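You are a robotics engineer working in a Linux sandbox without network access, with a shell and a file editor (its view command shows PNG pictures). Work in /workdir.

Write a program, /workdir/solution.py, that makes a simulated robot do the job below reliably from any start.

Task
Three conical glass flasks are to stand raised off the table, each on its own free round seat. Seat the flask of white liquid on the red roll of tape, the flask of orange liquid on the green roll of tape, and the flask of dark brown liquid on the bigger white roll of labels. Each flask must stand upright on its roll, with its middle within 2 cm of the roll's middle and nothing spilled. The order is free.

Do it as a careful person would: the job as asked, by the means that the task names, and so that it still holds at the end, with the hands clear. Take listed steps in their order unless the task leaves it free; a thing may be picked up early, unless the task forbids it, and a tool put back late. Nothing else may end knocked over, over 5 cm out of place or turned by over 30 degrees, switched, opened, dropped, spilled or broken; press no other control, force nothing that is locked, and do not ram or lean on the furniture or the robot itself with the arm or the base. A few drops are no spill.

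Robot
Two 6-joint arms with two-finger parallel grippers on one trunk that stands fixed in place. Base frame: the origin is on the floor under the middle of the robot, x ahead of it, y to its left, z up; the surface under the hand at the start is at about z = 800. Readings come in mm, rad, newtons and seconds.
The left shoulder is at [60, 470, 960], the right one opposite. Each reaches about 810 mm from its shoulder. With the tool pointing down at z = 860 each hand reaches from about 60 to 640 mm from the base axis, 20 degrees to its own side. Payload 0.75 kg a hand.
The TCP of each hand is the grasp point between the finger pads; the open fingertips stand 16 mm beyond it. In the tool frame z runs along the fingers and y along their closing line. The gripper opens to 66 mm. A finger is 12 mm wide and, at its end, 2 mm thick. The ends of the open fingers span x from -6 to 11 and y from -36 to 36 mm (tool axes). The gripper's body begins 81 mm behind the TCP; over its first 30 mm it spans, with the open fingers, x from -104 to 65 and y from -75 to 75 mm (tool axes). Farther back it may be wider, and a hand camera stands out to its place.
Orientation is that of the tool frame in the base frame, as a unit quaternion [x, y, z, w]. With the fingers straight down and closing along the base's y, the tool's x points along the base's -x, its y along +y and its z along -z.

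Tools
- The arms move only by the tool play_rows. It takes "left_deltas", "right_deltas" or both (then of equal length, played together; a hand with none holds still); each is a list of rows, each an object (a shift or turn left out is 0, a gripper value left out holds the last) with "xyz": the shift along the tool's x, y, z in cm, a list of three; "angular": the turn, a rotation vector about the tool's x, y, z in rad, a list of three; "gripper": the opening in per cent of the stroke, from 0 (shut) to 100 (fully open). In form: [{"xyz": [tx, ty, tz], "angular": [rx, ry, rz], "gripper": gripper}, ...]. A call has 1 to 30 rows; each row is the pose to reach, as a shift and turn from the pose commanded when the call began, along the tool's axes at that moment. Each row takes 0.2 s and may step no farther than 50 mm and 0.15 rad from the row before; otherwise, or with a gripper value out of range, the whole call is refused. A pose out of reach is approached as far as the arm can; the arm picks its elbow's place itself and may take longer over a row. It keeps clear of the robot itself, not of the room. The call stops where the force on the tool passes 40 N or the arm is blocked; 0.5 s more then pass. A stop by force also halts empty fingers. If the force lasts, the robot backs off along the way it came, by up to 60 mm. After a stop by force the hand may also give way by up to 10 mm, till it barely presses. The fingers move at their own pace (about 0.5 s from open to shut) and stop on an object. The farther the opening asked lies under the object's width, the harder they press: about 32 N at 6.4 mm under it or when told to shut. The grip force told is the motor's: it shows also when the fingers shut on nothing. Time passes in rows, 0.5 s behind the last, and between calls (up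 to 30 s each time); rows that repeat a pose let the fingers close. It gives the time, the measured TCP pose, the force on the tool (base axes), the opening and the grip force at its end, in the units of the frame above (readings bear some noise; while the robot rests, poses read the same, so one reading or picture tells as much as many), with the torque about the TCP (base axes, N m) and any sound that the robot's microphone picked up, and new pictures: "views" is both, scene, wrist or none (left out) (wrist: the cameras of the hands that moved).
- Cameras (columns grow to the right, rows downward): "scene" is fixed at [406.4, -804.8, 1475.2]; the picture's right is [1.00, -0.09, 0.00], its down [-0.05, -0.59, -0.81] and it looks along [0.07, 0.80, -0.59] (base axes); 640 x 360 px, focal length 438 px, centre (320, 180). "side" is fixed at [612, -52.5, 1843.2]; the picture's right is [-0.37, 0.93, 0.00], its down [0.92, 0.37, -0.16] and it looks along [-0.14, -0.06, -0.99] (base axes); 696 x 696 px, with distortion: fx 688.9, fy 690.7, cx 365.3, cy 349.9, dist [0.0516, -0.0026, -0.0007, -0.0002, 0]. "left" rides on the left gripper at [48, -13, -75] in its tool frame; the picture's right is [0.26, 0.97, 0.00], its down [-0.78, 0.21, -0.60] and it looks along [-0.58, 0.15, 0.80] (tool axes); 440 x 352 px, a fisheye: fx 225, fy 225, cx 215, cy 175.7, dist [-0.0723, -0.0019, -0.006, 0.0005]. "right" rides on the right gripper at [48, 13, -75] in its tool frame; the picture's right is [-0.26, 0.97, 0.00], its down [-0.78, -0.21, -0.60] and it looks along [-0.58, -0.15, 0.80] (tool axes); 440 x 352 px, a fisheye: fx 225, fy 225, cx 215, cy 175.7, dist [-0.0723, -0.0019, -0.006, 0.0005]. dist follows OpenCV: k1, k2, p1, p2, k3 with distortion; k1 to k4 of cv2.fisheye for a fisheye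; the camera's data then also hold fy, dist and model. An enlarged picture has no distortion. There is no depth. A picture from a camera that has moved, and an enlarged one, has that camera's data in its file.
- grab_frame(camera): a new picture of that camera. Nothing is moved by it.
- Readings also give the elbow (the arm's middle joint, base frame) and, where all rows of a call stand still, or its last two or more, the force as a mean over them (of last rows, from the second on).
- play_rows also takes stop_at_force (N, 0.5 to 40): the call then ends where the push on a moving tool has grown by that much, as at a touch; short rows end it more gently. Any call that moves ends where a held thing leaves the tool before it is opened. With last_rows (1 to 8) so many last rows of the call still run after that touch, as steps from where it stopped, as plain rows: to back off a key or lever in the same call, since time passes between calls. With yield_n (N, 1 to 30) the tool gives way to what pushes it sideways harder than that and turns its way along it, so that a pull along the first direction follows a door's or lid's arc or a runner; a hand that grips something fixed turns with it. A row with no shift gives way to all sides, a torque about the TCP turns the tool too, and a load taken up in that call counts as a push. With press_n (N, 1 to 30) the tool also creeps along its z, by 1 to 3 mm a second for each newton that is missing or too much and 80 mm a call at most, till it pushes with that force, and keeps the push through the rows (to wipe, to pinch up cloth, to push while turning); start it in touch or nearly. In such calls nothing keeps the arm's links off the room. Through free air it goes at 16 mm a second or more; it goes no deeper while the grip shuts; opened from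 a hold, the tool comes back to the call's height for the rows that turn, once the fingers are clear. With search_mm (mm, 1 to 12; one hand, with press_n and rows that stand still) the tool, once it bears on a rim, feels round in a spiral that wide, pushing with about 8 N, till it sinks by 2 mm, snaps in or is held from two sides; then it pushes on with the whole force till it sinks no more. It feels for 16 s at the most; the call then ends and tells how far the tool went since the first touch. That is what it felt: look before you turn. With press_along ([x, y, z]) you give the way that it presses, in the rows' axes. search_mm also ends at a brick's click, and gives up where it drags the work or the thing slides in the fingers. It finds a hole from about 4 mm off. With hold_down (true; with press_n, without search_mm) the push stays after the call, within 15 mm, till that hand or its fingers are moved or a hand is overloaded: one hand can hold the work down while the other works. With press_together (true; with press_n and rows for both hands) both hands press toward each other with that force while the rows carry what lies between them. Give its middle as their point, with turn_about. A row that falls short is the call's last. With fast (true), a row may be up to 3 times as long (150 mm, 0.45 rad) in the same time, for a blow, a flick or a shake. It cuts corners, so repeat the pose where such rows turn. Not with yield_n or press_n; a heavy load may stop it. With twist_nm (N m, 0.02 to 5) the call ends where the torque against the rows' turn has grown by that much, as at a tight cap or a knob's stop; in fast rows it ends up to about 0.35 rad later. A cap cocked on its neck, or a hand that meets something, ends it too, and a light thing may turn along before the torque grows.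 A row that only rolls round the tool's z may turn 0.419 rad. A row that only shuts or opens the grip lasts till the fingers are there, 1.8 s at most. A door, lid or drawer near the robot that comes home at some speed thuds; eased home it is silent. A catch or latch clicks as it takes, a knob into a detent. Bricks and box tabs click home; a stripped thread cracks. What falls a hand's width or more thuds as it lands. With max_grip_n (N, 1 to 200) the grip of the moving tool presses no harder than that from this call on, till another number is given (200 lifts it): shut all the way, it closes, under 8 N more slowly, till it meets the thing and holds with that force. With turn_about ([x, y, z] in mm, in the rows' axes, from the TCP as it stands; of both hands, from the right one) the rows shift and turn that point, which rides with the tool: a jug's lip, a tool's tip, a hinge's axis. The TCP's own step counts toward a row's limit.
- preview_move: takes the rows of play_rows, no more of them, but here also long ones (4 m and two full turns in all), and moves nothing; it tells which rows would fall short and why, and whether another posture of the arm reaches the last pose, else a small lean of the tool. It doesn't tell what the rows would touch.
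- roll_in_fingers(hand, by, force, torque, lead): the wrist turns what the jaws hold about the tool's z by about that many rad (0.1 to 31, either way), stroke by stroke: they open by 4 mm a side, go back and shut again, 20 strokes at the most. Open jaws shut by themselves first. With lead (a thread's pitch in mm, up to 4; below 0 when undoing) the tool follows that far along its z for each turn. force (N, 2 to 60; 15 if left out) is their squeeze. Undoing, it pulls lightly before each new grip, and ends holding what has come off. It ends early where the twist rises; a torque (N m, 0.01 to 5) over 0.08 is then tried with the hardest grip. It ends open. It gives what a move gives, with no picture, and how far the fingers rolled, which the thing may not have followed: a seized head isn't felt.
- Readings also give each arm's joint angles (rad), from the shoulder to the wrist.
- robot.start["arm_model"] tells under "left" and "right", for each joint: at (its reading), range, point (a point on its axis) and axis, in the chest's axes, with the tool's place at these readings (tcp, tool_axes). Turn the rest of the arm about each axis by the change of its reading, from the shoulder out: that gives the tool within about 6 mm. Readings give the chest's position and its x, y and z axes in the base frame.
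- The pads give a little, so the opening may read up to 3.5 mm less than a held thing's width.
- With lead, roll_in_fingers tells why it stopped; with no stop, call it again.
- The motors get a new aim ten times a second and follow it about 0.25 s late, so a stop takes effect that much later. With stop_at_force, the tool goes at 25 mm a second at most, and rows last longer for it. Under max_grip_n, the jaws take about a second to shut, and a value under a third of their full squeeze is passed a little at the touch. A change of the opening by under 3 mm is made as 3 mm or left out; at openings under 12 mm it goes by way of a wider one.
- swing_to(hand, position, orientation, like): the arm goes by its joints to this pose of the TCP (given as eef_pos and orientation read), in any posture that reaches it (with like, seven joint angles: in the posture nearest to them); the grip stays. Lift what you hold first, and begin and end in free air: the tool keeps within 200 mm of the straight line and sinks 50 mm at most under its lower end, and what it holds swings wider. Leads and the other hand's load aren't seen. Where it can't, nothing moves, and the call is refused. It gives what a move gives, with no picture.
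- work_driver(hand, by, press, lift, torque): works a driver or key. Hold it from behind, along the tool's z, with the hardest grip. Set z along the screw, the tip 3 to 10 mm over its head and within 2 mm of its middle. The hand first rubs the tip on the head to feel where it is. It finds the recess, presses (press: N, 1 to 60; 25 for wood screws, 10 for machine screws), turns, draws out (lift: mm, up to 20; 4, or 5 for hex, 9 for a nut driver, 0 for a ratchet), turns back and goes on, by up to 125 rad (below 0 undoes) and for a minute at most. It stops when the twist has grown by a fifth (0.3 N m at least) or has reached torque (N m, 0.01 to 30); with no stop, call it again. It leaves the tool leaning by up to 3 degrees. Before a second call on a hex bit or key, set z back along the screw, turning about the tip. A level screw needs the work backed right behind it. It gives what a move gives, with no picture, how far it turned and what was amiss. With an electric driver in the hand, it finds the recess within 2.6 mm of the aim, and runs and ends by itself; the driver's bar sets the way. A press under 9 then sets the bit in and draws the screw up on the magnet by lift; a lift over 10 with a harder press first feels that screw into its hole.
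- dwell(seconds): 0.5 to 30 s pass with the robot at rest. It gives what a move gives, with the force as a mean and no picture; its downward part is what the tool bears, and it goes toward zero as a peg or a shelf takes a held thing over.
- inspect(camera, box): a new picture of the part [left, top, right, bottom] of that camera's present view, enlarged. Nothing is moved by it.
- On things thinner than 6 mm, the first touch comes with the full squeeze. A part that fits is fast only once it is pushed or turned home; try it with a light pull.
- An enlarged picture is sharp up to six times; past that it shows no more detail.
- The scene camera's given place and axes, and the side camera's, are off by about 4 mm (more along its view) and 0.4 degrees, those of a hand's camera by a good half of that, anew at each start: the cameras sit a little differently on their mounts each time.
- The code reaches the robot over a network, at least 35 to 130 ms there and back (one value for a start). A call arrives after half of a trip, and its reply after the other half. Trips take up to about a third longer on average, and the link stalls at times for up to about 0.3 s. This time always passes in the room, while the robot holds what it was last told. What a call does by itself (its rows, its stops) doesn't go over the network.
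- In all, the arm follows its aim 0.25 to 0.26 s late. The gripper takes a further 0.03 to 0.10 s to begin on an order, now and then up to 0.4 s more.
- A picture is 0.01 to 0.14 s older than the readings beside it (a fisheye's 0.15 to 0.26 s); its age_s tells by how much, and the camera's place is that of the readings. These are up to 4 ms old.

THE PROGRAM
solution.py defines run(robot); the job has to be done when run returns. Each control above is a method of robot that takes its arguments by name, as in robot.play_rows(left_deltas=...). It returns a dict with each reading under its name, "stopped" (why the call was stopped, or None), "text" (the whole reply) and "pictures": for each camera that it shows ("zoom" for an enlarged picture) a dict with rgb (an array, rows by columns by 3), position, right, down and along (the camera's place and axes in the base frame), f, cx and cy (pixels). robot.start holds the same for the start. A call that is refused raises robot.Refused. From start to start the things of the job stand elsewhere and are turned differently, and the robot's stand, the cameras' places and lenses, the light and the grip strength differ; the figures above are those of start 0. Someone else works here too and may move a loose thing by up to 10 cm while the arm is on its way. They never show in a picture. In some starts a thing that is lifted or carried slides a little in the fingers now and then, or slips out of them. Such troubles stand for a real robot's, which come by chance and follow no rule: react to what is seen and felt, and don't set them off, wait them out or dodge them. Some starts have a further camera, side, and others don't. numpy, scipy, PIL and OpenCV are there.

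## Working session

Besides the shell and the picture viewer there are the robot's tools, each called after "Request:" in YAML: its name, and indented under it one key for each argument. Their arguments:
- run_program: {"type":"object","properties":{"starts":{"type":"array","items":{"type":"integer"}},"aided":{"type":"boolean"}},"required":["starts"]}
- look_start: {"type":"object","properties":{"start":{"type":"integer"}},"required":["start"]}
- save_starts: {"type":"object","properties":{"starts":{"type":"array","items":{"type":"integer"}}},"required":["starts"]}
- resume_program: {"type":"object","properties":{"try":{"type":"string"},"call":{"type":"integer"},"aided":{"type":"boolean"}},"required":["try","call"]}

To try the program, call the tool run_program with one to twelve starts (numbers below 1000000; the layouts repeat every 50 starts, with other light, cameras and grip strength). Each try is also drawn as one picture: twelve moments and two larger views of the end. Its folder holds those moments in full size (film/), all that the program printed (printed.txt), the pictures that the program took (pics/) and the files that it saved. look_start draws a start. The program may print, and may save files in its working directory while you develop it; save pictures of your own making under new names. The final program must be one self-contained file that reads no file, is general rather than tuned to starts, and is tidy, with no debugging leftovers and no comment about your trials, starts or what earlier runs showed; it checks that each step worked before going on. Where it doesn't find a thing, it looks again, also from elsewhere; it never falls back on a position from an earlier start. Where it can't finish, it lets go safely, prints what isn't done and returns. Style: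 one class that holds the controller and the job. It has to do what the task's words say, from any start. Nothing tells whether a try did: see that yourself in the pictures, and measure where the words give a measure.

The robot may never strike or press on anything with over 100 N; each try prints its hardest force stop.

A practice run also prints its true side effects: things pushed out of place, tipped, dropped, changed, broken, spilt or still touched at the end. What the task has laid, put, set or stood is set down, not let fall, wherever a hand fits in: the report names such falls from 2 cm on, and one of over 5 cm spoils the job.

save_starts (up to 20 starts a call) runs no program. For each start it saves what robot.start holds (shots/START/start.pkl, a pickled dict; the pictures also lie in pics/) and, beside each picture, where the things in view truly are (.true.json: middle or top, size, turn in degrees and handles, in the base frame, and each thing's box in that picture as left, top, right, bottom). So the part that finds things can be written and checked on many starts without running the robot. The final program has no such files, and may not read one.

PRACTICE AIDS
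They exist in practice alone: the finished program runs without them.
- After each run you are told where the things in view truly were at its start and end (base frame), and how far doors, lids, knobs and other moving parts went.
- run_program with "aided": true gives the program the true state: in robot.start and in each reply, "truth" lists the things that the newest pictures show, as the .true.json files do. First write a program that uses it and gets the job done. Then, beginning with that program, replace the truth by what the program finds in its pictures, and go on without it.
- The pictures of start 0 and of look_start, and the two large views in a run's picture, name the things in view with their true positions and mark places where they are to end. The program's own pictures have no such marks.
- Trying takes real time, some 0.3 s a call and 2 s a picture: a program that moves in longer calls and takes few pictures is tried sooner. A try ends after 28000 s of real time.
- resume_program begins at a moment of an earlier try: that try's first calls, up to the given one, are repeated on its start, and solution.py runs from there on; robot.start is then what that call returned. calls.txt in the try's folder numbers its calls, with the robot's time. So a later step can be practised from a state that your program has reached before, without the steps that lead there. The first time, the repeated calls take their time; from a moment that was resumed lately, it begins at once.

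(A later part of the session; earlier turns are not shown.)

Request:
run_program:
  starts: [3335,5535,5500,5503,5507,5511,5514,5522,5525,5533,5541,5551]
  aided: false

```text
start 3335: the program ran to its end; ended at 149 s after 170 calls; force stops 0; side effects: none; picture: runs/024_start3335/film.png
truly, at the start (base frame, mm): conical flask middle [420.0, 150.0, 872.0], turned 180.0 degrees; insulating tape middle [692.0, 101.0, 809.0], turned -160.0 degrees; conical flask middle [420.0, 0.0, 872.0], turned 180.0 degrees; insulating tape middle [537.0, -85.0, 809.0], turned 49.0 degrees; conical flask middle [420.0, -150.0, 872.0], turned 180.0 degrees; label roll middle [675.0, -101.0, 820.0], turned 85.0 degrees
truly, at the end (base frame, mm): conical flask middle [690.0, 100.0, 891.0], turned 165.0 degrees; insulating tape middle [692.0, 101.0, 809.0], turned -160.0 degrees; conical flask middle [537.0, -83.0, 891.0], turned 167.0 degrees; insulating tape middle [537.0, -85.0, 809.0], turned 49.0 degrees; conical flask middle [675.0, -100.0, 912.0], turned -167.0 degrees; label roll middle [675.0, -101.0, 820.0], turned 85.0 degrees; cross screwdriver middle [550.0, -500.0, 815.0], turned -170.0 degrees; pliers middle [550.0, -428.0, 808.0], turned -5.0 degrees
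All three flasks are seated.

start 5535: the program ran to its end; ended at 149 s after 167 calls; force stops 0; side effects: none; picture: runs/024_start5535/film.png
truly, at the start (base frame, mm): conical flask middle [420.0, 150.0, 872.0], turned -180.0 degrees; insulating tape middle [692.0, 101.0, 809.0], turned -160.0 degrees; conical flask middle [420.0, 0.0, 872.0], turned -180.0 degrees; insulating tape middle [537.0, -85.0, 809.0], turned 49.0 degrees; conical flask middle [420.0, -150.0, 872.0], turned -180.0 degrees; label roll middle [675.0, -101.0, 820.0], turned 85.0 degrees; pliers middle [550.0, -428.0, 808.0], turned -5.0 degrees
truly, at the end (base frame, mm): conical flask middle [693.0, 97.0, 891.0], turned 165.0 degrees; conical flask middle [535.0, -83.0, 891.0], turned 167.0 degrees; insulating tape middle [535.0, -86.0, 809.0], turned 49.0 degrees; conical flask middle [678.0, -105.0, 912.0], turned -168.0 degrees; label roll middle [675.0, -101.0, 820.0], turned 85.0 degrees; cross screwdriver middle [550.0, -500.0, 815.0], turned -170.0 degrees; pliers middle [550.0, -428.0, 808.0], turned -5.0 degrees
All three flasks are seated.

start 5500: the program ran to its end; ended at 143 s after 175 calls; force stops 0; side effects: none; picture: runs/024_start5500/film.png
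truly, at the start (base frame, mm): conical flask middle [420.0, 50.0, 872.0], turned 180.0 degrees; insulating tape middle [670.0, 151.0, 809.0], turned 8.0 degrees; conical flask middle [420.0, -100.0, 872.0], turned 180.0 degrees; insulating tape middle [662.0, -98.0, 809.0], turned -16.0 degrees; conical flask middle [420.0, -250.0, 872.0], turned 180.0 degrees; label roll middle [668.0, -319.0, 820.0], turned 169.0 degrees
truly, at the end (base frame, mm): conical flask middle [672.0, 150.0, 891.0], turned 178.0 degrees; insulating tape middle [670.0, 150.0, 809.0], turned 8.0 degrees; conical flask middle [662.0, -97.0, 891.0], turned -168.0 degrees; insulating tape middle [661.0, -98.0, 809.0], turned -15.0 degrees; conical flask middle [667.0, -311.0, 912.0], turned 165.0 degrees; label roll middle [668.0, -319.0, 820.0], turned 169.0 degrees; pliers middle [550.0, -528.0, 808.0], turned -5.0 degrees; cross screwdriver middle [550.0, -600.0, 815.0], turned -170.0 degrees; sponge middle [450.0, 790.0, 816.0]; tongs middle [646.0, 615.0, 815.0], turned -175.0 degrees
All three flasks are seated.

start 5503: the program ran to its end; ended at 158 s after 175 calls; force stops 0; side effects: none; picture: runs/024_start5503/film.png
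truly, at the start (base frame, mm): conical flask middle [470.0, 150.0, 872.0], turned 180.0 degrees; insulating tape middle [629.0, 162.0, 809.0], turned -101.0 degrees; conical flask middle [470.0, 0.0, 872.0], turned 180.0 degrees; insulating tape middle [623.0, 22.0, 809.0], turned -71.0 degrees; conical flask middle [470.0, -150.0, 872.0], turned 180.0 degrees; label roll middle [730.0, -215.0, 820.0], turned 139.0 degrees; pliers middle [600.0, -428.0, 808.0], turned -5.0 degrees
truly, at the end (base frame, mm): conical flask middle [628.0, 164.0, 891.0], turned -171.0 degrees; insulating tape middle [630.0, 161.0, 809.0], turned -101.0 degrees; conical flask middle [625.0, 22.0, 891.0], turned 166.0 degrees; insulating tape middle [626.0, 20.0, 809.0], turned -72.0 degrees; conical flask middle [733.0, -217.0, 912.0], turned -174.0 degrees; label roll middle [730.0, -215.0, 820.0], turned 139.0 degrees; cross screwdriver middle [600.0, -500.0, 815.0], turned -170.0 degrees; pliers middle [600.0, -428.0, 808.0], turned -5.0 degrees
All three flasks are seated.

start 5507: the program ran to its end; ended at 143 s after 168 calls; force stops 0; side effects: none; picture: runs/024_start5507/film.png
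truly, at the start (base frame, mm): conical flask middle [420.0, 150.0, 872.0], turned -180.0 degrees; insulating tape middle [628.0, 255.0, 809.0], turned -20.0 degrees; conical flask middle [420.0, 0.0, 872.0], turned -180.0 degrees; insulating tape middle [576.0, -106.0, 809.0], turned 125.0 degrees; conical flask middle [420.0, -150.0, 872.0], turned -180.0 degrees; label roll middle [689.0, -104.0, 820.0], turned 98.0 degrees; pliers middle [550.0, -428.0, 808.0], turned -5.0 degrees
truly, at the end (base frame, mm): conical flask middle [629.0, 251.0, 891.0], turned -158.0 degrees; conical flask middle [577.0, -109.0, 891.0], turned 162.0 degrees; insulating tape middle [578.0, -105.0, 809.0], turned 124.0 degrees; conical flask middle [687.0, -108.0, 912.0], turned -168.0 degrees; label roll middle [689.0, -104.0, 820.0], turned 98.0 degrees; cross screwdriver middle [550.0, -500.0, 815.0], turned -170.0 degrees; pliers middle [550.0, -428.0, 808.0], turned -5.0 degrees
All three flasks are seated.

start 5511: the program ran to its end; ended at 140 s after 169 calls; force stops 0; side effects: none; picture: runs/024_start5511/film.png
truly, at the start (base frame, mm): conical flask middle [420.0, 150.0, 872.0], turned -180.0 degrees; insulating tape middle [617.0, 230.0, 809.0], turned 23.0 degrees; conical flask middle [420.0, 0.0, 872.0], turned -180.0 degrees; insulating tape middle [551.0, 53.0, 809.0], turned -139.0 degrees; conical flask middle [420.0, -150.0, 872.0], turned -180.0 degrees; label roll middle [628.0, -62.0, 820.0], turned -174.0 degrees; pliers middle [550.0, -428.0, 808.0], turned -5.0 degrees
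truly, at the end (base frame, mm): conical flask middle [618.0, 232.0, 891.0], turned -162.0 degrees; insulating tape middle [620.0, 229.0, 809.0], turned 23.0 degrees; conical flask middle [549.0, 54.0, 891.0], turned -166.0 degrees; conical flask middle [627.0, -63.0, 912.0], turned -162.0 degrees; label roll middle [628.0, -62.0, 820.0], turned -174.0 degrees; cross screwdriver middle [550.0, -500.0, 815.0], turned -170.0 degrees; pliers middle [550.0, -428.0, 808.0], turned -5.0 degrees
All three flasks are seated.

start 5514: the program ran to its end; ended at 134 s after 168 calls; force stops 0; side effects: none; picture: runs/024_start5514/film.png
truly, at the start (base frame, mm): conical flask middle [420.0, 200.0, 872.0], turned -180.0 degrees; insulating tape middle [518.0, 317.0, 809.0], turned 56.0 degrees; conical flask middle [420.0, 50.0, 872.0], turned -180.0 degrees; insulating tape middle [592.0, 64.0, 809.0], turned -130.0 degrees; conical flask middle [420.0, -100.0, 872.0], turned -180.0 degrees; label roll middle [611.0, -156.0, 820.0], turned 60.0 degrees
truly, at the end (base frame, mm): conical flask middle [517.0, 317.0, 891.0], turned -162.0 degrees; conical flask middle [592.0, 65.0, 891.0], turned -175.0 degrees; conical flask middle [613.0, -157.0, 912.0], turned 165.0 degrees; label roll middle [611.0, -156.0, 820.0], turned 60.0 degrees; cross screwdriver middle [550.0, -450.0, 815.0], turned -170.0 degrees; pliers middle [550.0, -378.0, 808.0], turned -5.0 degrees
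All three flasks are seated.

start 5522: the program ran to its end; ended at 170 s after 199 calls; force stops 0; side effects: none; picture: runs/024_start5522/film.png
truly, at the start (base frame, mm): conical flask middle [420.0, 50.0, 872.0], turned 180.0 degrees; insulating tape middle [672.0, 102.0, 809.0], turned -35.0 degrees; conical flask middle [420.0, -100.0, 872.0], turned 180.0 degrees; insulating tape middle [646.0, -83.0, 809.0], turned 163.0 degrees; conical flask middle [420.0, -250.0, 872.0], turned 180.0 degrees; label roll middle [601.0, -201.0, 820.0], turned -139.0 degrees
truly, at the end (base frame, mm): conical flask middle [672.0, 99.0, 891.0], turned 175.0 degrees; conical flask middle [646.0, -82.0, 891.0], turned -168.0 degrees; insulating tape middle [646.0, -83.0, 809.0], turned 162.0 degrees; conical flask middle [602.0, -201.0, 912.0], turned 180.0 degrees; label roll middle [601.0, -201.0, 820.0], turned -139.0 degrees; pliers middle [550.0, -528.0, 808.0], turned -5.0 degrees; cross screwdriver middle [550.0, -600.0, 815.0], turned -170.0 degrees
Setback of the right hand: the flask has slid in the fingers
All three flasks are seated.

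start 5525: the program ran to its end; ended at 153 s after 167 calls; force stops 0; side effects: none; picture: runs/024_start5525/film.png
truly, at the start (base frame, mm): conical flask middle [420.0, 50.0, 872.0], turned -180.0 degrees; insulating tape middle [614.0, 67.0, 809.0], turned -116.0 degrees; conical flask middle [420.0, -100.0, 872.0], turned -180.0 degrees; insulating tape middle [658.0, -124.0, 809.0], turned -74.0 degrees; conical flask middle [420.0, -250.0, 872.0], turned -180.0 degrees; label roll middle [609.0, -300.0, 820.0], turned -40.0 degrees; pliers middle [550.0, -528.0, 808.0], turned -5.0 degrees
truly, at the end (base frame, mm): conical flask middle [615.0, 66.0, 891.0], turned 175.0 degrees; conical flask middle [659.0, -127.0, 891.0], turned -177.0 degrees; insulating tape middle [661.0, -126.0, 809.0], turned -72.0 degrees; conical flask middle [608.0, -305.0, 912.0], turned 167.0 degrees; label roll middle [609.0, -300.0, 820.0], turned -40.0 degrees; pliers middle [550.0, -528.0, 808.0], turned -5.0 degrees; cross screwdriver middle [550.0, -600.0, 815.0], turned -170.0 degrees
All three flasks are seated.

start 5533: the program ran to its end; ended at 136 s after 166 calls; force stops 0; side effects: none; picture: runs/024_start5533/film.png
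truly, at the start (base frame, mm): conical flask middle [420.0, 100.0, 872.0], turned 180.0 degrees; insulating tape middle [548.0, 182.0, 809.0], turned 154.0 degrees; conical flask middle [420.0, -50.0, 872.0], turned 180.0 degrees; insulating tape middle [528.0, -141.0, 809.0], turned -146.0 degrees; conical flask middle [420.0, -200.0, 872.0], turned 180.0 degrees; label roll middle [529.0, -342.0, 820.0], turned -47.0 degrees; pliers middle [550.0, -478.0, 808.0], turned -5.0 degrees
truly, at the end (base frame, mm): conical flask middle [545.0, 178.0, 891.0], turned -169.0 degrees; conical flask middle [526.0, -140.0, 891.0], turned 167.0 degrees; insulating tape middle [530.0, -141.0, 809.0], turned -146.0 degrees; conical flask middle [530.0, -340.0, 912.0], turned 159.0 degrees; label roll middle [529.0, -342.0, 820.0], turned -47.0 degrees; pliers middle [550.0, -478.0, 808.0], turned -5.0 degrees; cross screwdriver middle [550.0, -550.0, 815.0], turned -170.0 degrees
All three flasks are seated.

start 5541: the program ran to its end; ended at 143 s after 180 calls; force stops 0; side effects: none; picture: runs/024_start5541/film.png
truly, at the start (base frame, mm): conical flask middle [470.0, 150.0, 872.0], turned -180.0 degrees; insulating tape middle [598.0, 269.0, 809.0], turned -44.0 degrees; conical flask middle [470.0, 0.0, 872.0], turned -180.0 degrees; insulating tape middle [647.0, -35.0, 809.0], turned 170.0 degrees; conical flask middle [470.0, -150.0, 872.0], turned -180.0 degrees; label roll middle [601.0, -201.0, 820.0], turned -170.0 degrees
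truly, at the end (base frame, mm): conical flask middle [599.0, 269.0, 891.0], turned -162.0 degrees; conical flask middle [650.0, -33.0, 891.0], turned -167.0 degrees; conical flask middle [603.0, -200.0, 912.0], turned 169.0 degrees; label roll middle [601.0, -201.0, 820.0], turned -171.0 degrees; cross screwdriver middle [600.0, -500.0, 815.0], turned -170.0 degrees; pliers middle [600.0, -428.0, 808.0], turned -5.0 degrees
All three flasks are seated.

start 5551: the program ran to its end; ended at 143 s after 169 calls; force stops 0; side effects: none; picture: runs/024_start5551/film.png
truly, at the start (base frame, mm): conical flask middle [420.0, 150.0, 872.0], turned -180.0 degrees; insulating tape middle [470.0, 267.0, 809.0], turned 112.0 degrees; conical flask middle [420.0, 0.0, 872.0], turned -180.0 degrees; insulating tape middle [581.0, 24.0, 809.0], turned -67.0 degrees; conical flask middle [420.0, -150.0, 872.0], turned -180.0 degrees; label roll middle [551.0, -288.0, 820.0], turned -76.0 degrees; pliers middle [550.0, -428.0, 808.0], turned -5.0 degrees
truly, at the end (base frame, mm): conical flask middle [471.0, 268.0, 891.0], turned -165.0 degrees; insulating tape middle [468.0, 268.0, 809.0], turned 113.0 degrees; conical flask middle [576.0, 26.0, 891.0], turned 173.0 degrees; insulating tape middle [574.0, 28.0, 809.0], turned -66.0 degrees; conical flask middle [551.0, -288.0, 912.0], turned 159.0 degrees; label roll middle [551.0, -288.0, 820.0], turned -76.0 degrees; cross screwdriver middle [550.0, -500.0, 815.0], turned -170.0 degrees; pliers middle [550.0, -428.0, 808.0], turned -5.0 degrees
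All three flasks are seated.
```

Request:
run_program:
  starts: [6604,6606,6608,6612,6615,6616,6618,6621,6626,6636,6643,6649]
  aided: false

```text
start 6604: the program ran to its end; ended at 133 s after 164 calls; force stops 0; side effects: none; picture: runs/025_start6604/film.png
truly, at the start (base frame, mm): conical flask middle [420.0, 100.0, 872.0], turned -180.0 degrees; insulating tape middle [661.0, 105.0, 809.0], turned 128.0 degrees; conical flask middle [420.0, -50.0, 872.0], turned -180.0 degrees; insulating tape middle [525.0, -134.0, 809.0], turned 21.0 degrees; conical flask middle [420.0, -200.0, 872.0], turned -180.0 degrees; label roll middle [551.0, -293.0, 820.0], turned 44.0 degrees; pliers middle [550.0, -478.0, 808.0], turned -5.0 degrees
truly, at the end (base frame, mm): conical flask middle [660.0, 103.0, 891.0], turned 169.0 degrees; insulating tape middle [662.0, 103.0, 809.0], turned 128.0 degrees; conical flask middle [525.0, -132.0, 891.0], turned 167.0 degrees; insulating tape middle [527.0, -134.0, 809.0], turned 23.0 degrees; conical flask middle [551.0, -293.0, 912.0], turned 164.0 degrees; label roll middle [551.0, -293.0, 820.0], turned 44.0 degrees; pliers middle [550.0, -478.0, 808.0], turned -5.0 degrees; cross screwdriver middle [550.0, -550.0, 815.0], turned -170.0 degrees; sponge middle [450.0, 840.0, 816.0]
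All three flasks are seated.

start 6606: the program ran to its end; ended at 135 s after 169 calls; force stops 0; side effects: none; picture: runs/025_start6606/film.png
truly, at the start (base frame, mm): conical flask middle [420.0, 50.0, 872.0], turned -180.0 degrees; insulating tape middle [660.0, 151.0, 809.0], turned 94.0 degrees; conical flask middle [420.0, -100.0, 872.0], turned -180.0 degrees; insulating tape middle [531.0, 35.0, 809.0], turned -2.0 degrees; conical flask middle [420.0, -250.0, 872.0], turned -180.0 degrees; label roll middle [674.0, -191.0, 820.0], turned 1.0 degrees
truly, at the end (base frame, mm): conical flask middle [658.0, 151.0, 891.0], turned -172.0 degrees; insulating tape middle [660.0, 152.0, 809.0], turned 93.0 degrees; conical flask middle [532.0, 36.0, 891.0], turned -159.0 degrees; insulating tape middle [531.0, 35.0, 809.0], turned -3.0 degrees; conical flask middle [676.0, -193.0, 912.0], turned -169.0 degrees; label roll middle [674.0, -191.0, 820.0], turned 1.0 degrees; pliers middle [550.0, -528.0, 808.0], turned -5.0 degrees; cross screwdriver middle [550.0, -600.0, 815.0], turned -170.0 degrees; sponge middle [450.0, 790.0, 816.0]
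All three flasks are seated.

start 6608: the program ran to its end; ended at 164 s after 201 calls; force stops 0; side effects: none; picture: runs/025_start6608/film.png
truly, at the start (base frame, mm): conical flask middle [420.0, 100.0, 872.0], turned 180.0 degrees; insulating tape middle [529.0, 58.0, 809.0], turned 79.0 degrees; conical flask middle [420.0, -50.0, 872.0], turned 180.0 degrees; insulating tape middle [548.0, -64.0, 809.0], turned 0.0 degrees; conical flask middle [420.0, -200.0, 872.0], turned 180.0 degrees; label roll middle [620.0, -263.0, 820.0], turned 80.0 degrees
truly, at the end (base frame, mm): conical flask middle [528.0, 58.0, 891.0], turned -177.0 degrees; conical flask middle [550.0, -66.0, 891.0], turned 172.0 degrees; insulating tape middle [547.0, -65.0, 809.0], turned 0.0 degrees; conical flask middle [615.0, -261.0, 912.0], turned 160.0 degrees; label roll middle [620.0, -264.0, 820.0], turned 80.0 degrees; pliers middle [550.0, -478.0, 808.0], turned -5.0 degrees; cross screwdriver middle [550.0, -550.0, 815.0], turned -170.0 degrees; sponge middle [450.0, 840.0, 816.0]
Setback of the right hand: the flask has slid in the fingers
All three flasks are seated.

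start 6612: the program ran to its end; ended at 141 s after 168 calls; force stops 0; side effects: none; picture: runs/025_start6612/film.png
truly, at the start (base frame, mm): conical flask middle [470.0, 200.0, 872.0], turned 180.0 degrees; insulating tape middle [671.0, 318.0, 809.0], turned 84.0 degrees; conical flask middle [470.0, 50.0, 872.0], turned 180.0 degrees; insulating tape middle [686.0, 111.0, 809.0], turned 98.0 degrees; conical flask middle [470.0, -100.0, 872.0], turned 180.0 degrees; label roll middle [521.0, -208.0, 820.0], turned 27.0 degrees
truly, at the end (base frame, mm): conical flask middle [671.0, 319.0, 891.0], turned -166.0 degrees; conical flask middle [683.0, 109.0, 891.0], turned 173.0 degrees; conical flask middle [523.0, -210.0, 912.0], turned 168.0 degrees; label roll middle [521.0, -208.0, 820.0], turned 27.0 degrees; cross screwdriver middle [600.0, -450.0, 815.0], turned -170.0 degrees; pliers middle [600.0, -378.0, 808.0], turned -5.0 degrees
All three flasks are seated.

start 6615: the program ran to its end; ended at 218 s after 230 calls; force stops 0; side effects: none; picture: runs/025_start6615/film.png
truly, at the start (base frame, mm): conical flask middle [420.0, 250.0, 872.0], turned 180.0 degrees; insulating tape middle [571.0, 179.0, 809.0], turned 95.0 degrees; conical flask middle [420.0, 100.0, 872.0], turned 180.0 degrees; insulating tape middle [664.0, 140.0, 809.0], turned 170.0 degrees; conical flask middle [420.0, -50.0, 872.0], turned 180.0 degrees; label roll middle [629.0, -38.0, 820.0], turned 128.0 degrees; pliers middle [550.0, -328.0, 808.0], turned -5.0 degrees
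truly, at the end (base frame, mm): conical flask middle [568.0, 179.0, 891.0], turned -178.0 degrees; insulating tape middle [572.0, 178.0, 809.0], turned 96.0 degrees; conical flask middle [662.0, 141.0, 891.0], turned 169.0 degrees; insulating tape middle [666.0, 139.0, 809.0], turned 170.0 degrees; conical flask middle [626.0, -37.0, 912.0], turned -159.0 degrees; label roll middle [629.0, -38.0, 820.0], turned 128.0 degrees; cross screwdriver middle [550.0, -400.0, 815.0], turned -170.0 degrees; pliers middle [550.0, -328.0, 808.0], turned -5.0 degrees
Setback of the left hand: the flask has slid in the fingers
Setback of the left hand: the flask has slid in the fingers
All three flasks are seated.

start 6616: the program ran to its end; ended at 205 s after 234 calls; force stops 0; side effects: none; picture: runs/025_start6616/film.png
truly, at the start (base frame, mm): conical flask middle [420.0, 100.0, 872.0], turned -180.0 degrees; insulating tape middle [544.0, 30.0, 809.0], turned 91.0 degrees; conical flask middle [420.0, -50.0, 872.0], turned -180.0 degrees; insulating tape middle [551.0, -70.0, 809.0], turned -45.0 degrees; conical flask middle [420.0, -200.0, 872.0], turned -180.0 degrees; label roll middle [590.0, -345.0, 820.0], turned -88.0 degrees; pliers middle [550.0, -478.0, 808.0], turned -5.0 degrees; cross screwdriver middle [550.0, -550.0, 815.0], turned -170.0 degrees
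truly, at the end (base frame, mm): conical flask middle [546.0, 26.0, 891.0], turned 158.0 degrees; insulating tape middle [548.0, 28.0, 809.0], turned 91.0 degrees; conical flask middle [551.0, -69.0, 891.0], turned 173.0 degrees; conical flask middle [589.0, -349.0, 912.0], turned 157.0 degrees; label roll middle [590.0, -345.0, 820.0], turned -88.0 degrees; pliers middle [550.0, -478.0, 808.0], turned -5.0 degrees; cross screwdriver middle [550.0, -550.0, 815.0], turned -170.0 degrees
Setback of the left hand: the flask has slid in the fingers
Setback of the left hand: the flask has slid in the fingers
All three flasks are seated.

start 6618: the program ran to its end; ended at 150 s after 166 calls; force stops 0; side effects: none; picture: runs/025_start6618/film.png
truly, at the start (base frame, mm): conical flask middle [420.0, 50.0, 872.0], turned 180.0 degrees; insulating tape middle [609.0, 76.0, 809.0], turned 122.0 degrees; conical flask middle [420.0, -100.0, 872.0], turned 180.0 degrees; insulating tape middle [551.0, -28.0, 809.0], turned 69.0 degrees; conical flask middle [420.0, -250.0, 872.0], turned 180.0 degrees; label roll middle [644.0, -149.0, 820.0], turned 165.0 degrees
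truly, at the end (base frame, mm): conical flask middle [611.0, 76.0, 891.0], turned -179.0 degrees; insulating tape middle [609.0, 75.0, 809.0], turned 122.0 degrees; conical flask middle [550.0, -29.0, 891.0], turned 173.0 degrees; insulating tape middle [551.0, -28.0, 809.0], turned 69.0 degrees; conical flask middle [643.0, -150.0, 912.0], turned -178.0 degrees; label roll middle [644.0, -149.0, 820.0], turned 165.0 degrees; pliers middle [550.0, -528.0, 808.0], turned -5.0 degrees; cross screwdriver middle [550.0, -600.0, 815.0], turned -170.0 degrees; sponge middle [450.0, 790.0, 816.0]; tongs middle [646.0, 615.0, 815.0], turned -175.0 degrees
All three flasks are seated.

start 6621: the program ran to its end; ended at 177 s after 196 calls; force stops 0; side effects: none; picture: runs/025_start6621/film.png
truly, at the start (base frame, mm): conical flask middle [470.0, 100.0, 872.0], turned 180.0 degrees; insulating tape middle [649.0, 42.0, 809.0], turned -93.0 degrees; conical flask middle [470.0, -50.0, 872.0], turned 180.0 degrees; insulating tape middle [642.0, -86.0, 809.0], turned -159.0 degrees; conical flask middle [470.0, -200.0, 872.0], turned 180.0 degrees; label roll middle [628.0, -205.0, 820.0], turned 109.0 degrees
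truly, at the end (base frame, mm): conical flask middle [653.0, 41.0, 891.0], turned 159.0 degrees; conical flask middle [640.0, -86.0, 891.0], turned -179.0 degrees; insulating tape middle [643.0, -85.0, 809.0], turned -159.0 degrees; conical flask middle [628.0, -204.0, 912.0], turned 172.0 degrees; label roll middle [628.0, -205.0, 820.0], turned 109.0 degrees; pliers middle [600.0, -478.0, 808.0], turned -5.0 degrees; cross screwdriver middle [600.0, -550.0, 815.0], turned -170.0 degrees
Setback of the right hand: the flask has slid in the fingers
All three flasks are seated.

start 6626: the program ran to its end; ended at 152 s after 170 calls; force stops 0; side effects: none; picture: runs/025_start6626/film.png
truly, at the start (base frame, mm): conical flask middle [420.0, 200.0, 872.0], turned -180.0 degrees; insulating tape middle [585.0, 197.0, 809.0], turned 114.0 degrees; conical flask middle [420.0, 50.0, 872.0], turned -180.0 degrees; insulating tape middle [604.0, -4.0, 809.0], turned -6.0 degrees; conical flask middle [420.0, -100.0, 872.0], turned -180.0 degrees; label roll middle [688.0, -162.0, 820.0], turned 128.0 degrees; pliers middle [550.0, -378.0, 808.0], turned -5.0 degrees
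truly, at the end (base frame, mm): conical flask middle [580.0, 198.0, 891.0], turned -171.0 degrees; insulating tape middle [587.0, 198.0, 809.0], turned 114.0 degrees; conical flask middle [605.0, -4.0, 891.0], turned -174.0 degrees; insulating tape middle [602.0, -5.0, 809.0], turned -6.0 degrees; conical flask middle [685.0, -159.0, 912.0], turned -172.0 degrees; label roll middle [687.0, -162.0, 820.0], turned 129.0 degrees; cross screwdriver middle [550.0, -450.0, 815.0], turned -170.0 degrees; pliers middle [550.0, -378.0, 808.0], turned -5.0 degrees
All three flasks are seated.

start 6636: the program ran to its end; ended at 236 s after 229 calls; force stops 0; side effects: conical flask tipped; spilled 26 ml or g; conical flask was dropped, not set down; something was spilt; picture: runs/025_start6636/film.png
truly, at the start (base frame, mm): conical flask middle [420.0, 150.0, 872.0], turned 180.0 degrees; insulating tape middle [598.0, 193.0, 809.0], turned -108.0 degrees; conical flask middle [420.0, 0.0, 872.0], turned 180.0 degrees; insulating tape middle [584.0, 56.0, 809.0], turned 144.0 degrees; conical flask middle [420.0, -150.0, 872.0], turned 180.0 degrees; label roll middle [531.0, -62.0, 820.0], turned 0.0 degrees
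truly, at the end (base frame, mm): conical flask middle [600.0, 195.0, 891.0], turned -169.0 degrees; conical flask middle [587.0, 55.0, 891.0], turned -166.0 degrees; conical flask middle [396.0, -166.0, 830.0], turned 104.0 degrees; label roll middle [531.0, -62.0, 820.0], turned 0.0 degrees; cross screwdriver middle [550.0, -500.0, 815.0], turned -170.0 degrees; pliers middle [550.0, -428.0, 808.0], turned -5.0 degrees
Setback of the left hand: the flask has slid in the fingers
Setback of the left hand: stopped in row 2 (left hand): the held thing left the tool; the commanded pose is now the measured one
Setback of the right hand: the flask of dark brown liquid is not where it was
Setback of the right hand: the flask of dark brown liquid is not where it was
Setback of the right hand: the flask of dark brown liquid is not where it was
Setback of the right hand: the flask of dark brown liquid is not where it was
Setback of the right hand: the flask of dark brown liquid is not where it was
Not done: the flask of dark brown liquid is not seated on the label roll.

start 6643: the program ran to its end; ended at 131 s after 163 calls; force stops 0; side effects: none; picture: runs/025_start6643/film.png
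truly, at the start (base frame, mm): conical flask middle [420.0, 100.0, 872.0], turned -180.0 degrees; insulating tape middle [612.0, 91.0, 809.0], turned 118.0 degrees; conical flask middle [420.0, -50.0, 872.0], turned -180.0 degrees; insulating tape middle [517.0, 19.0, 809.0], turned 93.0 degrees; conical flask middle [420.0, -200.0, 872.0], turned -180.0 degrees; label roll middle [656.0, -225.0, 820.0], turned 112.0 degrees
truly, at the end (base frame, mm): conical flask middle [610.0, 92.0, 891.0], turned -176.0 degrees; insulating tape middle [611.0, 92.0, 809.0], turned 118.0 degrees; conical flask middle [519.0, 18.0, 891.0], turned -169.0 degrees; insulating tape middle [517.0, 20.0, 809.0], turned 92.0 degrees; conical flask middle [660.0, -229.0, 912.0], turned 168.0 degrees; label roll middle [656.0, -225.0, 820.0], turned 112.0 degrees; pliers middle [550.0, -478.0, 808.0], turned -5.0 degrees; cross screwdriver middle [550.0, -550.0, 815.0], turned -170.0 degrees; sponge middle [450.0, 840.0, 816.0]
All three flasks are seated.

start 6649: the program ran to its end; ended at 135 s after 165 calls; force stops 0; side effects: none; picture: runs/025_start6649/film.png
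truly, at the start (base frame, mm): conical flask middle [420.0, 150.0, 872.0], turned 180.0 degrees; insulating tape middle [617.0, 223.0, 809.0], turned -80.0 degrees; conical flask middle [420.0, 0.0, 872.0], turned 180.0 degrees; insulating tape middle [522.0, 81.0, 809.0], turned 146.0 degrees; conical flask middle [420.0, -150.0, 872.0], turned 180.0 degrees; label roll middle [626.0, -221.0, 820.0], turned 2.0 degrees; pliers middle [550.0, -428.0, 808.0], turned -5.0 degrees
truly, at the end (base frame, mm): conical flask middle [616.0, 223.0, 891.0], turned -162.0 degrees; conical flask middle [522.0, 76.0, 891.0], turned -167.0 degrees; insulating tape middle [524.0, 78.0, 809.0], turned 146.0 degrees; conical flask middle [629.0, -221.0, 912.0], turned 162.0 degrees; label roll middle [626.0, -221.0, 820.0], turned 2.0 degrees; cross screwdriver middle [550.0, -500.0, 815.0], turned -170.0 degrees; pliers middle [550.0, -428.0, 808.0], turned -5.0 degrees
All three flasks are seated.
```

```bash
cd /workdir && ls runs/025_start6636 runs/025_start6636/film runs/025_start6636/pics | head -80 && cat runs/025_start6636/printed.txt && md5sum solution.py
```

```text
runs/025_start6636:
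calls.txt
film
film.png
pics
printed.txt
solution.py

runs/025_start6636/film:
00_0s.png
01_20s.png
02_36s.png
03_61s.png
04_82s.png
05_109s.png
06_119s.png
07_147s.png
08_182s.png
09_213s.png
10_223s.png
11_236s.png

runs/025_start6636/pics:
000_left.json
000_left.png
000_right.json
000_right.png
000_scene.json
000_scene.png
000_side.json
000_side.png
006_side.json
006_side.png
007_scene.json
007_scene.png
008_side.json
008_side.png
009_scene.json
009_scene.png
012_side.json
012_side.png
014_scene.json
014_scene.png
015_left.json
015_left.png
017_side.json
017_side.png
018_scene.json
018_scene.png
019_left.json
019_left.png
021_left.json
021_left.png
023_left.json
023_left.png
026_left.json
026_left.png
028_left.json
028_left.png
030_left.json
030_left.png
031_side.json
031_side.png
032_scene.json
032_scene.png
034_left.json
034_left.png
035_side.json
035_side.png
036_scene.json
036_scene.png
038_left.json
038_left.png
039_side.json
039_side.png
040_scene.json
040_scene.png
043_left.json
043_left.png
045_left.json
Setback of the left hand: the flask has slid in the fingers
Setback of the left hand: stopped in row 2 (left hand): the held thing left the tool; the commanded pose is now the measured one
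Setback of the right hand: the flask of dark brown liquid is not where it was
Setback of the right hand: the flask of dark brown liquid is not where it was
Setback of the right hand: the flask of dark brown liquid is not where it was
Setback of the right hand: the flask of dark brown liquid is not where it was
Setback of the right hand: the flask of dark brown liquid is not where it was
Not done: the flask of dark brown liquid is not seated on the label roll.
ce996ea7104bbfd2b4e0804d701547dc  solution.py
```

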